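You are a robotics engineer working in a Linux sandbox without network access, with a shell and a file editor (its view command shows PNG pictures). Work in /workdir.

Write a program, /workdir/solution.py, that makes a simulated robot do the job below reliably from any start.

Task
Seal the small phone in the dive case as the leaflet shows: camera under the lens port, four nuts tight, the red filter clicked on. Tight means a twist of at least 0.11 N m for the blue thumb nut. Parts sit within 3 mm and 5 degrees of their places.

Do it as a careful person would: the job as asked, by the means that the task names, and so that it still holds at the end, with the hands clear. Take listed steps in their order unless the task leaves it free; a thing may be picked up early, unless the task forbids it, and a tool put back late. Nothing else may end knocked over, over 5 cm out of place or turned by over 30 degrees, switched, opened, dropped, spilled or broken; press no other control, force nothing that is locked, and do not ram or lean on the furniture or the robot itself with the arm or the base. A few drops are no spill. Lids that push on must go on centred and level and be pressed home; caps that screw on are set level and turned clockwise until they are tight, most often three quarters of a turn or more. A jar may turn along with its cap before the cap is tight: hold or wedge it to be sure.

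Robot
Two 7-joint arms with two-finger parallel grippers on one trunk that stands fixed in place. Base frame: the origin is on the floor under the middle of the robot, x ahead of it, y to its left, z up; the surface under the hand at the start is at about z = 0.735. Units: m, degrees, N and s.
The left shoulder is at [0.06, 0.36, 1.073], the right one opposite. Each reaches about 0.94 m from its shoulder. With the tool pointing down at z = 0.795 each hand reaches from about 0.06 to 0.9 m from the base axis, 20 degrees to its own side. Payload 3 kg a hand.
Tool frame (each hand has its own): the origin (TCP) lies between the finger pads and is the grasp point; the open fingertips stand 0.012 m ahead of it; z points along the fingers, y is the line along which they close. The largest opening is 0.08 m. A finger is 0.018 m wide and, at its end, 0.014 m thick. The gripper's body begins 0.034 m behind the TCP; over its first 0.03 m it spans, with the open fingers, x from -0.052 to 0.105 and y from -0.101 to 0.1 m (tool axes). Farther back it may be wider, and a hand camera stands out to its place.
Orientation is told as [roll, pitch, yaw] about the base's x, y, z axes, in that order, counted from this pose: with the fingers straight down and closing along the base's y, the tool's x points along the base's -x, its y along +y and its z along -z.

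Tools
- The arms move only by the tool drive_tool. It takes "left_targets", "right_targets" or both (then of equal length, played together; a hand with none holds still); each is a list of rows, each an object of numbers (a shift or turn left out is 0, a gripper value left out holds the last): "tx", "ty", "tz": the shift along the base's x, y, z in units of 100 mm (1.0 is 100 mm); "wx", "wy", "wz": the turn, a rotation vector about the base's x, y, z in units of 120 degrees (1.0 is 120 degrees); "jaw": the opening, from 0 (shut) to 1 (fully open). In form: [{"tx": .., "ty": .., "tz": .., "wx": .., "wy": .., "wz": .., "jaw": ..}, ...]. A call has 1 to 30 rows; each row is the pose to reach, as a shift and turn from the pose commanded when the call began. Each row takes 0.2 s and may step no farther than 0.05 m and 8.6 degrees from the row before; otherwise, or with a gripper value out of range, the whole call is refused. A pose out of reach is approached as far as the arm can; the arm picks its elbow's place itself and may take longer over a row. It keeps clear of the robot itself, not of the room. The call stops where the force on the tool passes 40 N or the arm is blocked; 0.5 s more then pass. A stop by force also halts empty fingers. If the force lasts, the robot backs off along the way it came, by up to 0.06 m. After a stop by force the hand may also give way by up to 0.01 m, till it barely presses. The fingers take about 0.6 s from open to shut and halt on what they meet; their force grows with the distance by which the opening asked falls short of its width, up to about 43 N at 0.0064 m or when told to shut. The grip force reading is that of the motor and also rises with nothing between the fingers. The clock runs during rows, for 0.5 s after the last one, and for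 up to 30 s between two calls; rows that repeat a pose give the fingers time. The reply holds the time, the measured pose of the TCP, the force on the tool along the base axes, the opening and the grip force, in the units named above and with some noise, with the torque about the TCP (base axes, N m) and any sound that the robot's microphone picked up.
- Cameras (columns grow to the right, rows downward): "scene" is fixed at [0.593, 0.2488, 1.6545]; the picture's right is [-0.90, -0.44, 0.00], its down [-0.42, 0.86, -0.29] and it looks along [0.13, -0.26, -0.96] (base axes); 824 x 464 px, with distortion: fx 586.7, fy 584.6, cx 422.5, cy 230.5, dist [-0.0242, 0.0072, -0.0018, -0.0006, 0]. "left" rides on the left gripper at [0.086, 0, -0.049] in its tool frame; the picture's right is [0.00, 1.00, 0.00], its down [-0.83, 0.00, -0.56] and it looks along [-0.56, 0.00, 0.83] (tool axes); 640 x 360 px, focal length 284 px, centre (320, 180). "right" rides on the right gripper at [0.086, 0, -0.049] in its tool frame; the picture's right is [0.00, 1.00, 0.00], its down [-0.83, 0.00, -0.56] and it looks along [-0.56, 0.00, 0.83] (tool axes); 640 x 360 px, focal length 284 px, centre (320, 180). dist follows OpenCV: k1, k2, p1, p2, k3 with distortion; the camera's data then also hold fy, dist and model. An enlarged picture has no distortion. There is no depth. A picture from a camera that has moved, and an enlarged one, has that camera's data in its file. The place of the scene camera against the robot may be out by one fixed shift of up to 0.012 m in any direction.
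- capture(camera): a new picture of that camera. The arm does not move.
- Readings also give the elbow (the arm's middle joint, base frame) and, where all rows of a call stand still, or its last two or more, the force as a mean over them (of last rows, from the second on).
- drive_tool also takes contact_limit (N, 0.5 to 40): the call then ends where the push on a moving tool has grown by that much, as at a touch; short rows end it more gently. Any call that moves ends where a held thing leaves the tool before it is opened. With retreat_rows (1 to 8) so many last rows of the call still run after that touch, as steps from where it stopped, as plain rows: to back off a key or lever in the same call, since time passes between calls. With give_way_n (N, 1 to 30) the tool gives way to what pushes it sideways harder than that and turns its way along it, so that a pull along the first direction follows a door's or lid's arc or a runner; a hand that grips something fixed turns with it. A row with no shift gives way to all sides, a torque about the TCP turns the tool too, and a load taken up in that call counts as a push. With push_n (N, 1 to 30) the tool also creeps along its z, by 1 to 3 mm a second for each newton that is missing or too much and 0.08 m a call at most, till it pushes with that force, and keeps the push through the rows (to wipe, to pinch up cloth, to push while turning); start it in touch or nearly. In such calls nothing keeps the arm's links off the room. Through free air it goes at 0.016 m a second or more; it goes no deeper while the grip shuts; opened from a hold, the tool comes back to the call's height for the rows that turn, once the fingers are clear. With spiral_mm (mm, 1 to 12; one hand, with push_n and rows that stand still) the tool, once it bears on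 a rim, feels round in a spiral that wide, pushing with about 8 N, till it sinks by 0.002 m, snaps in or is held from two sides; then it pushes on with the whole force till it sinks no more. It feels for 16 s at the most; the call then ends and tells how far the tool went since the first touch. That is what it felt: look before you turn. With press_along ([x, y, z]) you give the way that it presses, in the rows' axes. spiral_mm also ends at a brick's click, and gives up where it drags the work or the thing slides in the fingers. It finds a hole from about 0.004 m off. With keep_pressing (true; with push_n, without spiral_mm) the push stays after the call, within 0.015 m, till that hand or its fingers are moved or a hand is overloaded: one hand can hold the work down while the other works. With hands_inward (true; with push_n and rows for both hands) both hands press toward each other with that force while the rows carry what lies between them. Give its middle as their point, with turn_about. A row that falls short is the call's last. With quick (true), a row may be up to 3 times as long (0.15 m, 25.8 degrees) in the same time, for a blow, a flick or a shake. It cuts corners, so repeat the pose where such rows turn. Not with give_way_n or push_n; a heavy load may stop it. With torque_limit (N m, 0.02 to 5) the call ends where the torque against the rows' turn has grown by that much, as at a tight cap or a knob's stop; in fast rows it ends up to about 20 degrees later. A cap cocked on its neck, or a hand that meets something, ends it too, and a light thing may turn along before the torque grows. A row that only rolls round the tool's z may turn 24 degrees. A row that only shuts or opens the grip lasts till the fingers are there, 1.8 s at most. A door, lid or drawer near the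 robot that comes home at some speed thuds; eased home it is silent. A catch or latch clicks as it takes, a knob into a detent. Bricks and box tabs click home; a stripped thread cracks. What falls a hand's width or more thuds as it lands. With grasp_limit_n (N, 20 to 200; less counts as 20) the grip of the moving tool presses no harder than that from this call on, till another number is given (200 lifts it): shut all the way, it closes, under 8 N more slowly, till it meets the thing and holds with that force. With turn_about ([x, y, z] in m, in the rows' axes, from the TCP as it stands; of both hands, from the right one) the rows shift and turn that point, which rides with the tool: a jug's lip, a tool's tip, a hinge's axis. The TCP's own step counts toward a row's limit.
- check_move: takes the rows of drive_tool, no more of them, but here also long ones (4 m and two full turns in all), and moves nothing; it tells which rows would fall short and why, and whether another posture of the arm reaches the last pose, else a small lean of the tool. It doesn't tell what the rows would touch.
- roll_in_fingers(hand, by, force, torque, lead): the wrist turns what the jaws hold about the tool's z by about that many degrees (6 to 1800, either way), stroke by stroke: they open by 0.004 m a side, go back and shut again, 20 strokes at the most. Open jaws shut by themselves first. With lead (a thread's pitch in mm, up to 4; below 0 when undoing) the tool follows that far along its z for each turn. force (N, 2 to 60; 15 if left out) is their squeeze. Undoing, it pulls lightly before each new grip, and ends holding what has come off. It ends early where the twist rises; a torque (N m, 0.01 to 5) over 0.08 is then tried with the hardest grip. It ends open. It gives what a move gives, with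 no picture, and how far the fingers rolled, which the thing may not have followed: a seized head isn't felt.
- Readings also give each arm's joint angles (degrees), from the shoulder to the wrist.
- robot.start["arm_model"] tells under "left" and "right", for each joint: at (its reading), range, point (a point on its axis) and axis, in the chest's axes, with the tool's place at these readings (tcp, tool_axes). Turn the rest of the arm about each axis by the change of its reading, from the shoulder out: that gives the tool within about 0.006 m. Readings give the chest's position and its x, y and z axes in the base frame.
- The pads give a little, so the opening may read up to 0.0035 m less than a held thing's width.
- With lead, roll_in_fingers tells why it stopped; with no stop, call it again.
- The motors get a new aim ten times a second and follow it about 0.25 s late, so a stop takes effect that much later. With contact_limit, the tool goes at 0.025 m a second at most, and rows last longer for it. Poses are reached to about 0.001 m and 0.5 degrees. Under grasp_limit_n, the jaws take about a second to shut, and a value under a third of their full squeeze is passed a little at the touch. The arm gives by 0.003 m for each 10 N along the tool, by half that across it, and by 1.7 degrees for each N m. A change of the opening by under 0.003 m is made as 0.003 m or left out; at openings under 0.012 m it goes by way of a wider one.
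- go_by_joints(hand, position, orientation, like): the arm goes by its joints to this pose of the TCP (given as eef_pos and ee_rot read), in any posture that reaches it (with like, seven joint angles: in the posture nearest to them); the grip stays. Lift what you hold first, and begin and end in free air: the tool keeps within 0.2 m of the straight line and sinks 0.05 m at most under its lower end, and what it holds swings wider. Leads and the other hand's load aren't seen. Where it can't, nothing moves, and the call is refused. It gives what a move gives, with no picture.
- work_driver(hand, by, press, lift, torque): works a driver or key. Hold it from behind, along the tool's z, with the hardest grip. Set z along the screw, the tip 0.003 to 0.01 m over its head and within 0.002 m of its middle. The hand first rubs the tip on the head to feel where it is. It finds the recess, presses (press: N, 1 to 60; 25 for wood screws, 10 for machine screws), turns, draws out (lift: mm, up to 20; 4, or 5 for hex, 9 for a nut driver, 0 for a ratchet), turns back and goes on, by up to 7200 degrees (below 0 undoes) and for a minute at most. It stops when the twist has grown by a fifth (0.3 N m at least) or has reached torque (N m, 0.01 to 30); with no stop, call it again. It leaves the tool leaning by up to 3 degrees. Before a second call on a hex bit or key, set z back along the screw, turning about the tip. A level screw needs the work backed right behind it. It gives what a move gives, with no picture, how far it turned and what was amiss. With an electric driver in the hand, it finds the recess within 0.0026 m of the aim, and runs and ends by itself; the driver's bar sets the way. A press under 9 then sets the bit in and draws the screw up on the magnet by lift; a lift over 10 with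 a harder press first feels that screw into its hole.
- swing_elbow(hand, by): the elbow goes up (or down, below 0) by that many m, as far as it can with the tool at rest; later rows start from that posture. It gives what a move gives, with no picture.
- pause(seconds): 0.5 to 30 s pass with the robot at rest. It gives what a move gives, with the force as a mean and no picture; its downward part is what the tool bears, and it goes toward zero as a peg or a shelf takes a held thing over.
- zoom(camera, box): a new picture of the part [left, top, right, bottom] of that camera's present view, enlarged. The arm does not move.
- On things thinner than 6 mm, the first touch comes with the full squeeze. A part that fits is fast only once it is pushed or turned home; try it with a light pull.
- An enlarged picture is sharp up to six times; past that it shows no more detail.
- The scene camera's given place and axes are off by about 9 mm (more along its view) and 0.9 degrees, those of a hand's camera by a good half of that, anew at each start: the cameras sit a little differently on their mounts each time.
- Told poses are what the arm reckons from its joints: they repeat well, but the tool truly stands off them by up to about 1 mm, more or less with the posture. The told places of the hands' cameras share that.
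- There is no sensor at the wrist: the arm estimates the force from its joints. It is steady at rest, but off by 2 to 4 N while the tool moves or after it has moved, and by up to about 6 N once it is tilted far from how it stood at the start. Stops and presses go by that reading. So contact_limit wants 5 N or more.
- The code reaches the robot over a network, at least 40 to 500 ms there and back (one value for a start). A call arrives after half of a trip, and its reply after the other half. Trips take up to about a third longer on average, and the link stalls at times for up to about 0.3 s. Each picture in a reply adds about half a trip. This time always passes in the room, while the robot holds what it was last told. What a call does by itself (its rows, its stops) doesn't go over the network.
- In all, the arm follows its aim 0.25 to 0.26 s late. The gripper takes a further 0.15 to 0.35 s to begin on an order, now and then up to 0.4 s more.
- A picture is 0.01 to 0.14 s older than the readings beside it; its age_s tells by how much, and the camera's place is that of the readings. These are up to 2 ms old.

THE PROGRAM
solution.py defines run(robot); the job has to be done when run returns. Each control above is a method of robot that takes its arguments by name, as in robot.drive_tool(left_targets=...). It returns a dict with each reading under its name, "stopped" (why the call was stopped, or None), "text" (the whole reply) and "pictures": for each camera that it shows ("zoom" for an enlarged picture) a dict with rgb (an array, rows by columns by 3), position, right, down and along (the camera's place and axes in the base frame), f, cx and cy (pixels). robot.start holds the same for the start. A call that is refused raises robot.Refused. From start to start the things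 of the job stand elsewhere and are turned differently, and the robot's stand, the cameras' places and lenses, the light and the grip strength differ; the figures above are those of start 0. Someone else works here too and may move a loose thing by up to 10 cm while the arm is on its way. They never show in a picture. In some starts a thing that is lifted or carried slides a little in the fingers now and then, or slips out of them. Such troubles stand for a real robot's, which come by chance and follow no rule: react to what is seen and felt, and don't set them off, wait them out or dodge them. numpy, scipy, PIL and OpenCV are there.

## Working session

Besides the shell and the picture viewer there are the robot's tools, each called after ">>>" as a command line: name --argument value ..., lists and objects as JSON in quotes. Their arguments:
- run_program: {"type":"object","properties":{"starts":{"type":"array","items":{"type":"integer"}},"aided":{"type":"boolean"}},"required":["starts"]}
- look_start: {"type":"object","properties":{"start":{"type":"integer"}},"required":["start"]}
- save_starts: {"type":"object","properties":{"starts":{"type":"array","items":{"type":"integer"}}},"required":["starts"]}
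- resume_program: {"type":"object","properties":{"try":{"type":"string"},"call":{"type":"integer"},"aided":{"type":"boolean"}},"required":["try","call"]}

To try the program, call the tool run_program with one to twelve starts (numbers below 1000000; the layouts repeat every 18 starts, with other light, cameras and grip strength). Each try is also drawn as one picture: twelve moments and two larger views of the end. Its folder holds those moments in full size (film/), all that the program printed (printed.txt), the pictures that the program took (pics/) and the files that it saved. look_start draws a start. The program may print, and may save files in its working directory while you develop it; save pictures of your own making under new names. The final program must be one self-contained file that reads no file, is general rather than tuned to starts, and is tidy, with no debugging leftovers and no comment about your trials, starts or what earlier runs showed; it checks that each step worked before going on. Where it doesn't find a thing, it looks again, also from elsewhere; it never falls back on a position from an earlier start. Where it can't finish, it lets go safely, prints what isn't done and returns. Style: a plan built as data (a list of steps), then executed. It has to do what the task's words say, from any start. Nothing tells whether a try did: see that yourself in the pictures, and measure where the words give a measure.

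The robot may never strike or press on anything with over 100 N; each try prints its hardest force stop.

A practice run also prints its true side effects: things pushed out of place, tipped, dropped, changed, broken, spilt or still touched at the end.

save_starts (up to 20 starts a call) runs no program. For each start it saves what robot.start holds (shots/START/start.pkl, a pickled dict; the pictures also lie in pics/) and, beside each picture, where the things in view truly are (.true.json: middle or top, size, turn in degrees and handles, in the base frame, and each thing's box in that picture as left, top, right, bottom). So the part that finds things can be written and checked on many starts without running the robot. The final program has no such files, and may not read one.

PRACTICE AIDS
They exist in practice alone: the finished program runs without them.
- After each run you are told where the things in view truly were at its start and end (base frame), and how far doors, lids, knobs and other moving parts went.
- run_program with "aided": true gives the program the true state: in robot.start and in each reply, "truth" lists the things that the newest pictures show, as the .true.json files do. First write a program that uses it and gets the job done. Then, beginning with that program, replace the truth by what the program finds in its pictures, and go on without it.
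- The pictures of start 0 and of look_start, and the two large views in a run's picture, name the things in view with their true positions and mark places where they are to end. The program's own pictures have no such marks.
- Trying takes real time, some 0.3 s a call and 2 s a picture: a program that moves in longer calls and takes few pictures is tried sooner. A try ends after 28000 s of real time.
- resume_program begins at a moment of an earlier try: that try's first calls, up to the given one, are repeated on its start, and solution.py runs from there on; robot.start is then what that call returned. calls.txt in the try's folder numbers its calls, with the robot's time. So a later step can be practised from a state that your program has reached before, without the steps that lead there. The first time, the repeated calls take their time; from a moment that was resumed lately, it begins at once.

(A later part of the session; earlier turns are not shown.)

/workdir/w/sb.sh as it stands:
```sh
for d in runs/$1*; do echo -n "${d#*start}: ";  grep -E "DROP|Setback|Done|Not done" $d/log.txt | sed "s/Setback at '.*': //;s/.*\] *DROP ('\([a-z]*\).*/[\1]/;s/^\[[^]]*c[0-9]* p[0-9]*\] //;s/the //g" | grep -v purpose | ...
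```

>>> run_program --starts '[99,100,101,102,103,104,105,106,107,108,109,110]'

```text
start 99: the program ran to its end; ended at 1707 s after 828 calls; force stops 0; side effects: none; picture: runs/065_start99/film.png
truly, at the start (base frame, m): dive housing middle [0.558, -0.185, 0.756], turned -3.0 degrees; small teal phone middle [0.765, -0.079, 0.745], turned -171.0 degrees; clear housing lid middle [0.72, -0.339, 0.75], turned -147.0 degrees; blue thumb nut middle [0.62, -0.023, 0.746], turned 73.0 degrees; blue thumb nut middle [0.575, 0.062, 0.746], turned 47.0 degrees; blue thumb nut middle [0.614, 0.048, 0.746], turned -16.0 degrees; blue thumb nut middle [0.833, -0.051, 0.744], turned 108.0 degrees; red lens filter middle [0.549, 0.12, 0.745], turned 119.0 degrees; dive case board middle [0.69, -0.145, 0.738], turned -90.0 degrees
truly, at the end (base frame, m): dive housing middle [0.435, 0.013, 0.75], turned 174.0 degrees; small teal phone middle [0.435, 0.006, 0.743], turned 174.0 degrees; clear housing lid middle [0.435, 0.005, 0.76], turned 174.0 degrees; blue thumb nut middle [0.465, -0.071, 0.761], turned 22.0 degrees; blue thumb nut middle [0.404, 0.082, 0.761], turned -22.0 degrees; blue thumb nut middle [0.48, 0.074, 0.761], turned -129.0 degrees; blue thumb nut middle [0.39, -0.063, 0.761], turned -39.0 degrees; red lens filter middle [0.431, -0.039, 0.764], turned 64.0 degrees; short pink lead middle [0.569, 0.638, 0.737]; dive case board middle [0.69, -0.145, 0.738], turned -90.0 degrees; narrow pink plug middle [0.652, 0.619, 0.739], turned -90.0 degrees
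Done: the phone is sealed in, four nuts are tight and the filter is clicked on.

start 100: the program ran to its end; ended at 2035 s after 833 calls; force stops 0; side effects: none; picture: runs/065_start100/film.png
truly, at the start (base frame, m): dive housing middle [0.669, 0.019, 0.756], turned -108.0 degrees; small teal phone middle [0.604, 0.168, 0.745], turned 105.0 degrees; clear housing lid middle [0.608, -0.169, 0.75], turned -139.0 degrees; blue thumb nut middle [0.536, -0.011, 0.746], turned 121.0 degrees; blue thumb nut middle [0.744, 0.233, 0.746], turned -35.0 degrees; blue thumb nut middle [0.675, 0.237, 0.746], turned -32.0 degrees; blue thumb nut middle [0.783, 0.184, 0.743], turned 119.0 degrees; red lens filter middle [0.496, 0.176, 0.745], turned -81.0 degrees; dive case board middle [0.64, 0.005, 0.738], turned -90.0 degrees; dive case leaflet middle [0.939, -0.043, 0.868], turned -98.0 degrees
truly, at the end (base frame, m): dive housing middle [0.405, 0.013, 0.75], turned 170.0 degrees; small teal phone middle [0.403, 0.005, 0.743], turned 170.0 degrees; clear housing lid middle [0.404, 0.005, 0.76], turned 169.0 degrees; blue thumb nut middle [0.428, -0.073, 0.761], turned 80.0 degrees; blue thumb nut middle [0.454, 0.07, 0.761], turned -160.0 degrees; blue thumb nut middle [0.379, 0.084, 0.761], turned -124.0 degrees; blue thumb nut middle [0.353, -0.06, 0.761], turned 54.0 degrees; red lens filter middle [0.396, -0.038, 0.764], turned 171.0 degrees
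Done: the phone is sealed in, four nuts are tight and the filter is clicked on.

start 101: the program ran to its end; ended at 2077 s after 914 calls; force stops 0; side effects: none; picture: runs/065_start101/film.png
truly, at the start (base frame, m): dive housing middle [0.634, -0.093, 0.756], turned -91.0 degrees; small teal phone middle [0.625, 0.008, 0.745], turned 99.0 degrees; clear housing lid middle [0.661, -0.265, 0.75], turned 58.0 degrees; blue thumb nut middle [0.52, 0.123, 0.746], turned -114.0 degrees; blue thumb nut middle [0.57, 0.167, 0.746], turned 124.0 degrees; blue thumb nut middle [0.745, 0.145, 0.746], turned 106.0 degrees; blue thumb nut middle [0.743, -0.016, 0.746], turned -52.0 degrees; red lens filter middle [0.502, 0.057, 0.747], turned 114.0 degrees; dive case board middle [0.626, -0.093, 0.738], turned -91.0 degrees
truly, at the end (base frame, m): dive housing middle [0.392, 0.009, 0.75], turned 176.0 degrees; small teal phone middle [0.392, 0.002, 0.743], turned 176.0 degrees; clear housing lid middle [0.392, 0.001, 0.76], turned 176.0 degrees; blue thumb nut middle [0.425, -0.074, 0.761], turned -170.0 degrees; blue thumb nut middle [0.359, 0.077, 0.761], turned 149.0 degrees; blue thumb nut middle [0.435, 0.072, 0.761], turned -43.0 degrees; blue thumb nut middle [0.349, -0.069, 0.761], turned -36.0 degrees; red lens filter middle [0.389, -0.042, 0.764], turned 45.0 degrees; dive case board middle [0.626, -0.093, 0.738], turned -91.0 degrees; short pink lead middle [0.518, 0.689, 0.737]; narrow pink plug middle [0.602, 0.669, 0.739], turned -90.0 degrees
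Setback at 'lay the phone in, camera at the port's end': the phone is not seen where it should be
Setback at 'put the lid on, port over the camera': the lid slipped out of the fingers
Done: the phone is sealed in, four nuts are tight and the filter is clicked on.

start 102: the program ran to its end; ended at 2192 s after 1048 calls; force stops 0; side effects: none; picture: runs/065_start102/film.png
truly, at the start (base frame, m): dive housing middle [0.553, 0.008, 0.756], turned 55.0 degrees; small teal phone middle [0.544, 0.222, 0.745], turned -174.0 degrees; clear housing lid middle [0.63, -0.189, 0.75], turned -173.0 degrees; blue thumb nut middle [0.705, 0.013, 0.746], turned 20.0 degrees; blue thumb nut middle [0.642, 0.201, 0.746], turned -121.0 degrees; blue thumb nut middle [0.774, 0.276, 0.743], turned -4.0 degrees; blue thumb nut middle [0.778, 0.031, 0.74], turned 172.0 degrees; red lens filter middle [0.67, 0.258, 0.747], turned -15.0 degrees; dive case board middle [0.629, 0.01, 0.738], turned -93.0 degrees
truly, at the end (base frame, m): dive housing middle [0.388, 0.002, 0.75], turned 176.0 degrees; small teal phone middle [0.388, -0.005, 0.743], turned 176.0 degrees; clear housing lid middle [0.388, -0.006, 0.76], turned 175.0 degrees; blue thumb nut middle [0.42, -0.081, 0.761], turned -24.0 degrees; blue thumb nut middle [0.356, 0.07, 0.761], turned -112.0 degrees; blue thumb nut middle [0.344, -0.075, 0.761], turned 11.0 degrees; blue thumb nut middle [0.431, 0.064, 0.761], turned -38.0 degrees; red lens filter middle [0.384, -0.05, 0.764], turned -106.0 degrees
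Setback at 'set nut 1 on its stud': the nut is not seen where it should be
Setback at 'set nut 3 on its stud': the nut slipped out of the fingers
Setback at 'set nut 4 on its stud': the fingers met something on the way to the nut
Done: the phone is sealed in, four nuts are tight and the filter is clicked on.

start 103: the program ran to its end; ended at 1863 s after 919 calls; force stops 0; side effects: none; picture: runs/065_start103/film.png
truly, at the start (base frame, m): dive housing middle [0.635, -0.137, 0.756], turned -108.0 degrees; small teal phone middle [0.703, 0.028, 0.745], turned -104.0 degrees; clear housing lid middle [0.665, -0.365, 0.75], turned 1.0 degrees; blue thumb nut middle [0.607, 0.144, 0.746], turned -74.0 degrees; blue thumb nut middle [0.55, 0.11, 0.746], turned -93.0 degrees; blue thumb nut middle [0.566, 0.055, 0.746], turned 44.0 degrees; blue thumb nut middle [0.796, 0.049, 0.746], turned 108.0 degrees; red lens filter middle [0.592, -0.024, 0.747], turned -141.0 degrees; dive case board middle [0.681, -0.114, 0.738], turned -90.0 degrees
truly, at the end (base frame, m): dive housing middle [0.444, 0.006, 0.75], turned 171.0 degrees; small teal phone middle [0.444, -0.001, 0.743], turned 171.0 degrees; clear housing lid middle [0.443, -0.002, 0.76], turned 171.0 degrees; blue thumb nut middle [0.492, 0.065, 0.761], turned -90.0 degrees; blue thumb nut middle [0.469, -0.079, 0.761], turned -133.0 degrees; blue thumb nut middle [0.417, 0.077, 0.761], turned 63.0 degrees; blue thumb nut middle [0.394, -0.067, 0.761], turned 6.0 degrees; red lens filter middle [0.436, -0.045, 0.764], turned 142.0 degrees; dive case board middle [0.681, -0.114, 0.738], turned -90.0 degrees; short pink lead middle [0.569, 0.688, 0.737]
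Setback at 'bring the housing within reach of both hands': the housing slipped out of the fingers
Setback at 'set nut 1 on its stud': the nut is not seen where it should be
Done: the phone is sealed in, four nuts are tight and the filter is clicked on.

start 104: the program ran to its end; ended at 2030 s after 873 calls; force stops 0; side effects: none; picture: runs/065_start104/film.png
truly, at the start (base frame, m): dive housing middle [0.51, 0.02, 0.756], turned -151.0 degrees; small teal phone middle [0.688, 0.132, 0.745], turned -93.0 degrees; clear housing lid middle [0.665, -0.263, 0.75], turned -147.0 degrees; blue thumb nut middle [0.656, -0.021, 0.746], turned -53.0 degrees; blue thumb nut middle [0.665, 0.227, 0.746], turned -171.0 degrees; blue thumb nut middle [0.701, 0.213, 0.746], turned -116.0 degrees; blue thumb nut middle [0.77, 0.21, 0.745], turned -48.0 degrees; red lens filter middle [0.617, 0.248, 0.747], turned 63.0 degrees; dive case board middle [0.637, -0.014, 0.738], turned -88.0 degrees; dive case leaflet middle [0.919, -0.03, 0.868], turned -87.0 degrees
truly, at the end (base frame, m): dive housing middle [0.406, 0.01, 0.75], turned 174.0 degrees; small teal phone middle [0.406, 0.003, 0.743], turned 174.0 degrees; clear housing lid middle [0.406, 0.003, 0.76], turned 174.0 degrees; blue thumb nut middle [0.435, -0.074, 0.761], turned -109.0 degrees; blue thumb nut middle [0.376, 0.079, 0.761], turned 130.0 degrees; blue thumb nut middle [0.451, 0.071, 0.761], turned 90.0 degrees; blue thumb nut middle [0.36, -0.066, 0.761], turned 5.0 degrees; red lens filter middle [0.402, -0.041, 0.764], turned 49.0 degrees
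Setback at 'set nut 4 on its stud': the nut slipped out of the fingers
Done: the phone is sealed in, four nuts are tight and the filter is clicked on.

start 105: the program ran to its end; ended at 1922 s after 869 calls; force stops 0; side effects: none; picture: runs/065_start105/film.png
truly, at the start (base frame, m): dive housing middle [0.694, -0.185, 0.756], turned 116.0 degrees; small teal phone middle [0.774, 0.081, 0.745], turned 86.0 degrees; clear housing lid middle [0.647, -0.385, 0.75], turned -27.0 degrees; blue thumb nut middle [0.59, 0.014, 0.746], turned 163.0 degrees; blue thumb nut middle [0.546, 0.002, 0.74], turned -130.0 degrees; blue thumb nut middle [0.705, -0.001, 0.746], turned -5.0 degrees; blue thumb nut middle [0.821, -0.044, 0.746], turned -114.0 degrees; red lens filter middle [0.648, -0.046, 0.747], turned -96.0 degrees; dive case board middle [0.693, -0.183, 0.738], turned -91.0 degrees
truly, at the end (base frame, m): dive housing middle [0.444, -0.001, 0.75], turned 178.0 degrees; small teal phone middle [0.444, -0.009, 0.743], turned 178.0 degrees; clear housing lid middle [0.444, -0.009, 0.76], turned 177.0 degrees; blue thumb nut middle [0.409, 0.066, 0.761], turned -134.0 degrees; blue thumb nut middle [0.478, -0.083, 0.761], turned 30.0 degrees; blue thumb nut middle [0.485, 0.063, 0.761], turned 112.0 degrees; blue thumb nut middle [0.402, -0.08, 0.761], turned -114.0 degrees; red lens filter middle [0.442, -0.053, 0.764], turned -153.0 degrees; short pink lead middle [0.568, 0.639, 0.737]; dive case board middle [0.693, -0.183, 0.738], turned -91.0 degrees
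Done: the phone is sealed in, four nuts are tight and the filter is clicked on.

start 106: the program ran to its end; ended at 2049 s after 934 calls; force stops 0; side effects: none; picture: runs/065_start106/film.png
truly, at the start (base frame, m): dive housing middle [0.695, -0.076, 0.756], turned 119.0 degrees; small teal phone middle [0.79, 0.116, 0.745], turned -165.0 degrees; clear housing lid middle [0.792, -0.244, 0.75], turned -91.0 degrees; blue thumb nut middle [0.648, 0.148, 0.746], turned 148.0 degrees; blue thumb nut middle [0.596, 0.224, 0.74], turned 53.0 degrees; blue thumb nut middle [0.651, 0.101, 0.746], turned 161.0 degrees; blue thumb nut middle [0.885, 0.129, 0.746], turned 76.0 degrees; red lens filter middle [0.658, 0.058, 0.747], turned -91.0 degrees; dive case board middle [0.75, -0.074, 0.738], turned -91.0 degrees
truly, at the end (base frame, m): dive housing middle [0.46, -0.004, 0.75], turned 175.0 degrees; small teal phone middle [0.459, -0.011, 0.743], turned 175.0 degrees; clear housing lid middle [0.459, -0.011, 0.76], turned 174.0 degrees; blue thumb nut middle [0.49, -0.087, 0.761], turned 51.0 degrees; blue thumb nut middle [0.428, 0.065, 0.761], turned 11.0 degrees; blue thumb nut middle [0.504, 0.058, 0.761], turned -29.0 degrees; blue thumb nut middle [0.414, -0.08, 0.761], turned -69.0 degrees; red lens filter middle [0.455, -0.054, 0.764], turned -38.0 degrees
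Setback at 'set nut 1 on its stud': the nut is not seen where it should be
Done: the phone is sealed in, four nuts are tight and the filter is clicked on.

start 107: the program ran to its end; ended at 1883 s after 937 calls; force stops 0; side effects: none; picture: runs/065_start107/film.png
truly, at the start (base frame, m): dive housing middle [0.52, 0.012, 0.756], turned 86.0 degrees; small teal phone middle [0.694, -0.018, 0.745], turned 9.0 degrees; clear housing lid middle [0.618, -0.22, 0.75], turned 17.0 degrees; blue thumb nut middle [0.617, 0.221, 0.746], turned 28.0 degrees; blue thumb nut middle [0.512, 0.216, 0.746], turned -88.0 degrees; blue thumb nut middle [0.775, 0.269, 0.744], turned -48.0 degrees; blue thumb nut middle [0.768, 0.184, 0.746], turned -118.0 degrees; red lens filter middle [0.699, 0.182, 0.747], turned 130.0 degrees; dive case board middle [0.64, 0.005, 0.738], turned -90.0 degrees
truly, at the end (base frame, m): dive housing middle [0.404, 0.003, 0.75], turned 174.0 degrees; small teal phone middle [0.403, -0.004, 0.743], turned 174.0 degrees; clear housing lid middle [0.403, -0.004, 0.76], turned 174.0 degrees; blue thumb nut middle [0.372, 0.072, 0.761], turned -72.0 degrees; blue thumb nut middle [0.433, -0.081, 0.761], turned 56.0 degrees; blue thumb nut middle [0.358, -0.073, 0.761], turned 39.0 degrees; blue thumb nut middle [0.448, 0.065, 0.761], turned 84.0 degrees; red lens filter middle [0.399, -0.047, 0.764], turned 71.0 degrees
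Setback at 'lay the phone in, camera at the port's end': the phone slipped out of the fingers
Done: the phone is sealed in, four nuts are tight and the filter is clicked on.

start 108: the program ran to its end; ended at 1946 s after 867 calls; force stops 0; side effects: none; picture: runs/065_start108/film.png
truly, at the start (base frame, m): dive housing middle [0.741, 0.0, 0.756], turned -93.0 degrees; small teal phone middle [0.696, 0.119, 0.745], turned 85.0 degrees; clear housing lid middle [0.71, -0.15, 0.75], turned -92.0 degrees; blue thumb nut middle [0.664, 0.269, 0.745], turned 28.0 degrees; blue thumb nut middle [0.691, 0.229, 0.746], turned 174.0 degrees; blue thumb nut middle [0.611, 0.237, 0.746], turned -15.0 degrees; blue thumb nut middle [0.862, 0.109, 0.746], turned 175.0 degrees; red lens filter middle [0.617, -0.009, 0.747], turned -2.0 degrees; dive case board middle [0.734, 0.0, 0.738], turned -93.0 degrees
truly, at the end (base frame, m): dive housing middle [0.457, 0.017, 0.75], turned 176.0 degrees; small teal phone middle [0.457, 0.01, 0.743], turned 176.0 degrees; clear housing lid middle [0.458, 0.01, 0.76], turned 176.0 degrees; blue thumb nut middle [0.424, 0.085, 0.761], turned 43.0 degrees; blue thumb nut middle [0.5, 0.08, 0.761], turned 113.0 degrees; blue thumb nut middle [0.49, -0.066, 0.761], turned 134.0 degrees; blue thumb nut middle [0.414, -0.061, 0.761], turned 12.0 degrees; red lens filter middle [0.455, -0.034, 0.764], turned -66.0 degrees
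Done: the phone is sealed in, four nuts are tight and the filter is clicked on.

start 109: the program ran to its end; ended at 1815 s after 873 calls; force stops 0; side effects: none; picture: runs/065_start109/film.png
truly, at the start (base frame, m): dive housing middle [0.749, -0.046, 0.756], turned -89.0 degrees; small teal phone middle [0.764, 0.064, 0.745], turned -75.0 degrees; clear housing lid middle [0.755, -0.268, 0.75], turned -167.0 degrees; blue thumb nut middle [0.691, 0.165, 0.746], turned -104.0 degrees; blue thumb nut middle [0.803, 0.214, 0.746], turned -12.0 degrees; blue thumb nut middle [0.61, 0.018, 0.746], turned 9.0 degrees; blue thumb nut middle [0.888, 0.056, 0.743], turned 82.0 degrees; red lens filter middle [0.642, 0.218, 0.746], turned -156.0 degrees; dive case board middle [0.741, -0.046, 0.738], turned -89.0 degrees
truly, at the end (base frame, m): dive housing middle [0.461, 0.021, 0.75], turned 176.0 degrees; small teal phone middle [0.461, 0.013, 0.743], turned 176.0 degrees; clear housing lid middle [0.461, 0.013, 0.76], turned 176.0 degrees; blue thumb nut middle [0.428, 0.089, 0.761], turned -156.0 degrees; blue thumb nut middle [0.504, 0.083, 0.761], turned -28.0 degrees; blue thumb nut middle [0.493, -0.062, 0.761], turned -159.0 degrees; blue thumb nut middle [0.417, -0.056, 0.761], turned -160.0 degrees; red lens filter middle [0.458, -0.031, 0.764], turned -163.0 degrees
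Done: the phone is sealed in, four nuts are tight and the filter is clicked on.

start 110: the program ran to its end; ended at 1829 s after 917 calls; force stops 0; side effects: none; picture: runs/065_start110/film.png
truly, at the start (base frame, m): dive housing middle [0.638, 0.124, 0.756], turned -93.0 degrees; small teal phone middle [0.679, 0.31, 0.745], turned 148.0 degrees; clear housing lid middle [0.574, -0.11, 0.75], turned 43.0 degrees; blue thumb nut middle [0.587, 0.203, 0.746], turned -178.0 degrees; blue thumb nut middle [0.584, 0.322, 0.746], turned 0.0 degrees; blue thumb nut middle [0.496, 0.307, 0.743], turned -63.0 degrees; blue thumb nut middle [0.772, 0.265, 0.746], turned 95.0 degrees; red lens filter middle [0.499, 0.237, 0.747], turned 172.0 degrees; dive case board middle [0.631, 0.125, 0.738], turned -93.0 degrees; dive case leaflet middle [0.921, -0.022, 0.868], turned -93.0 degrees
truly, at the end (base frame, m): dive housing middle [0.372, -0.013, 0.75], turned 174.0 degrees; small teal phone middle [0.371, -0.021, 0.743], turned 174.0 degrees; clear housing lid middle [0.371, -0.02, 0.76], turned 174.0 degrees; blue thumb nut middle [0.402, -0.097, 0.761], turned 9.0 degrees; blue thumb nut middle [0.417, 0.048, 0.761], turned -55.0 degrees; blue thumb nut middle [0.341, 0.056, 0.761], turned -161.0 degrees; blue thumb nut middle [0.326, -0.089, 0.761], turned 5.0 degrees; red lens filter middle [0.367, -0.064, 0.764], turned 74.0 degrees; dive case board middle [0.631, 0.125, 0.738], turned -93.0 degrees
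Setback at 'set nut 4 on its stud': the nut slipped out of the fingers
Setback at 'tighten nuts 3 and 4': the right arm stopped: out of reach
Done: the phone is sealed in, four nuts are tight and the filter is clicked on.
```

```bash
cd /workdir && cat > w/chk065.py <<'EOF'
src=open('w/chk064.py').read()
import numpy as np
E = {
99: [(.435,.013,.750,174),(.435,.006,.743,174),(.435,.005,.760,174),(.465,-.071,.761),(.404,.082,.761),(.480,.074,.761),(.390,-.063,.761),(.431,-.039,.764)],
100:[(.405,.013,.750,170),(.403,.005,.743,170),(.404,.005,.760,169),(.428,-.073,.761),(.454,.070,.761),(.379,.084,.761),(.353,-.060,.761),(.396,-.038,.764)],
101:[(.392,.009,.750,176),(.392,.002,.743,176),(.392,.001,.760,176),(.425,-.074,.761),(.359,.077,.761),(.435,.072,.761),(.349,-.069,.761),(.389,-.042,.764)],
102:[(.388,.002,.750,176),(.388,-.005,.743,176),(.388,-.006,.760,175),(.420,-.081,.761),(.356,.070,.761),(.344,-.075,.761),(.431,.064,.761),(.384,-.050,.764)],
103:[(.444,.006,.750,171),(.444,-.001,.743,171),(.443,-.002,.760,171),(.492,.065,.761),(.469,-.079,.761),(.417,.077,.761),(.394,-.067,.761),(.436,-.045,.764)],
104:[(.406,.010,.750,174),(.406,.003,.743,174),(.406,.003,.760,174),(.435,-.074,.761),(.376,.079,.761),(.451,.071,.761),(.360,-.066,.761),(.402,-.041,.764)],
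105:[(.444,-.001,.750,178),(.444,-.009,.743,178),(.444,-.009,.760,177),(.409,.066,.761),(.478,-.083,.761),(.485,.063,.761),(.402,-.080,.761),(.442,-.053,.764)],
106:[(.460,-.004,.750,175),(.459,-.011,.743,175),(.459,-.011,.760,174),(.490,-.087,.761),(.428,.065,.761),(.504,.058,.761),(.414,-.080,.761),(.455,-.054,.764)],
107:[(.404,.003,.750,174),(.403,-.004,.743,174),(.403,-.004,.760,174),(.372,.072,.761),(.433,-.081,.761),(.358,-.073,.761),(.448,.065,.761),(.399,-.047,.764)],
108:[(.457,.017,.750,176),(.457,.010,.743,176),(.458,.010,.760,176),(.424,.085,.761),(.500,.080,.761),(.490,-.066,.761),(.414,-.061,.761),(.455,-.034,.764)],
109:[(.461,.021,.750,176),(.461,.013,.743,176),(.461,.013,.760,176),(.428,.089,.761),(.504,.083,.761),(.493,-.062,.761),(.417,-.056,.761),(.458,-.031,.764)],
110:[(.372,-.013,.750,174),(.371,-.021,.743,174),(.371,-.020,.760,174),(.402,-.097,.761),(.417,.048,.761),(.341,.056,.761),(.326,-.089,.761),(.367,-.064,.764)],
}
exec(src[src.index('for s,('):])
EOF
python w/chk065.py; echo; cat runs/06[45]_start*/printed.txt | sed "s/^Setback at '.*': //" | sed 's/ in row [0-9]*//' | sort | uniq -c | sort -rn; echo; md5sum solution.py runs/06[45]_start*/solution.py | cut -d' ' -f1 | uniq -c
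```

```text
99 phone 0.6 mm 0 deg | lid 0.6 mm 0 deg | worst nut 0.7 | filter 1.1
100 phone 0.6 mm 0 deg | lid 0.6 mm -1 deg | worst nut 0.7 | filter 0.2
101 phone 0.5 mm 0 deg | lid 0.5 mm 0 deg | worst nut 0.3 | filter 0.5
102 phone 0.6 mm 0 deg | lid 0.6 mm -1 deg | worst nut 1.1 | filter 0.8
103 phone 1.0 mm 0 deg | lid 1.0 mm 0 deg | worst nut 0.2 | filter 0.5
104 phone 0.7 mm 0 deg | lid 0.7 mm 0 deg | worst nut 0.7 | filter 1.2
105 phone 0.7 mm 0 deg | lid 0.7 mm -1 deg | worst nut 1.0 | filter 0.4
106 phone 0.0 mm 0 deg | lid 0.0 mm -1 deg | worst nut 0.9 | filter 0.9
107 phone 0.4 mm 0 deg | lid 0.4 mm 0 deg | worst nut 0.7 | filter 1.4
108 phone 0.5 mm 0 deg | lid 1.1 mm 0 deg | worst nut 0.3 | filter 1.2
109 phone 0.7 mm 0 deg | lid 0.7 mm 0 deg | worst nut 0.8 | filter 0.8
110 phone 0.7 mm 0 deg | lid 0.7 mm 0 deg | worst nut 0.3 | filter 0.4

     24 Done: the phone is sealed in, four nuts are tight and the filter is clicked on.
      6 the nut is not seen where it should be
      5 the nut slipped out of the fingers
      2 the right arm stopped: out of reach
      2 the left arm stopped: stopped (left hand): the held thing left the tool; the commanded pose is now the measured one
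      1 the phone slipped out of the fingers
      1 the phone is not seen where it should be
      1 the lid slipped out of the fingers
      1 the lid is not seen where it should be
      1 the housing slipped out of the fingers
      1 the fingers met something on the way to the nut
      1 the filter is not seen where it should be

     25 6ed9bb13e25b51ce1167171982efd164
```

View /workdir/runs/065_start102/film.png

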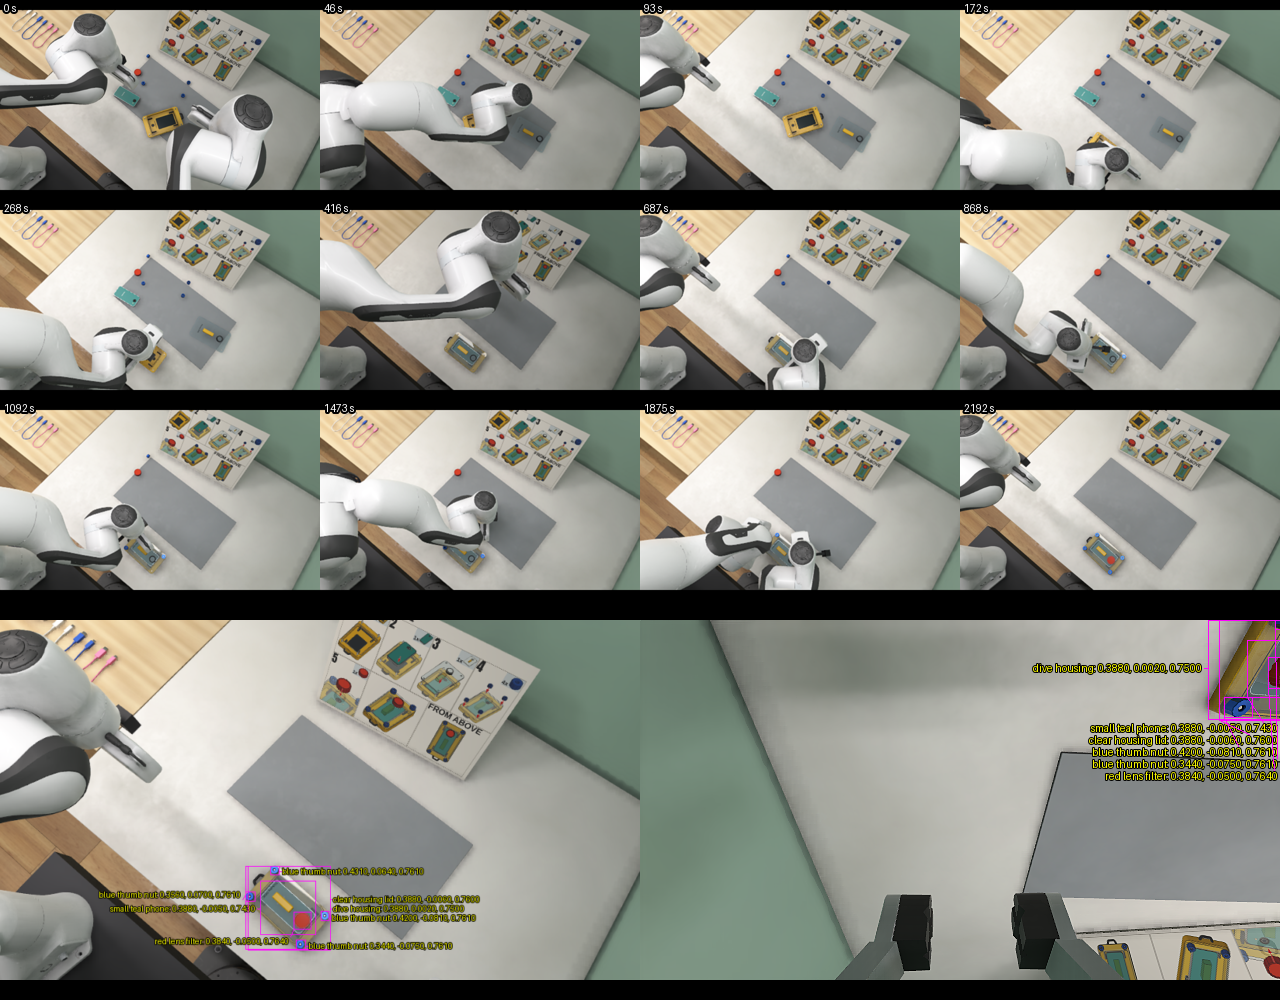

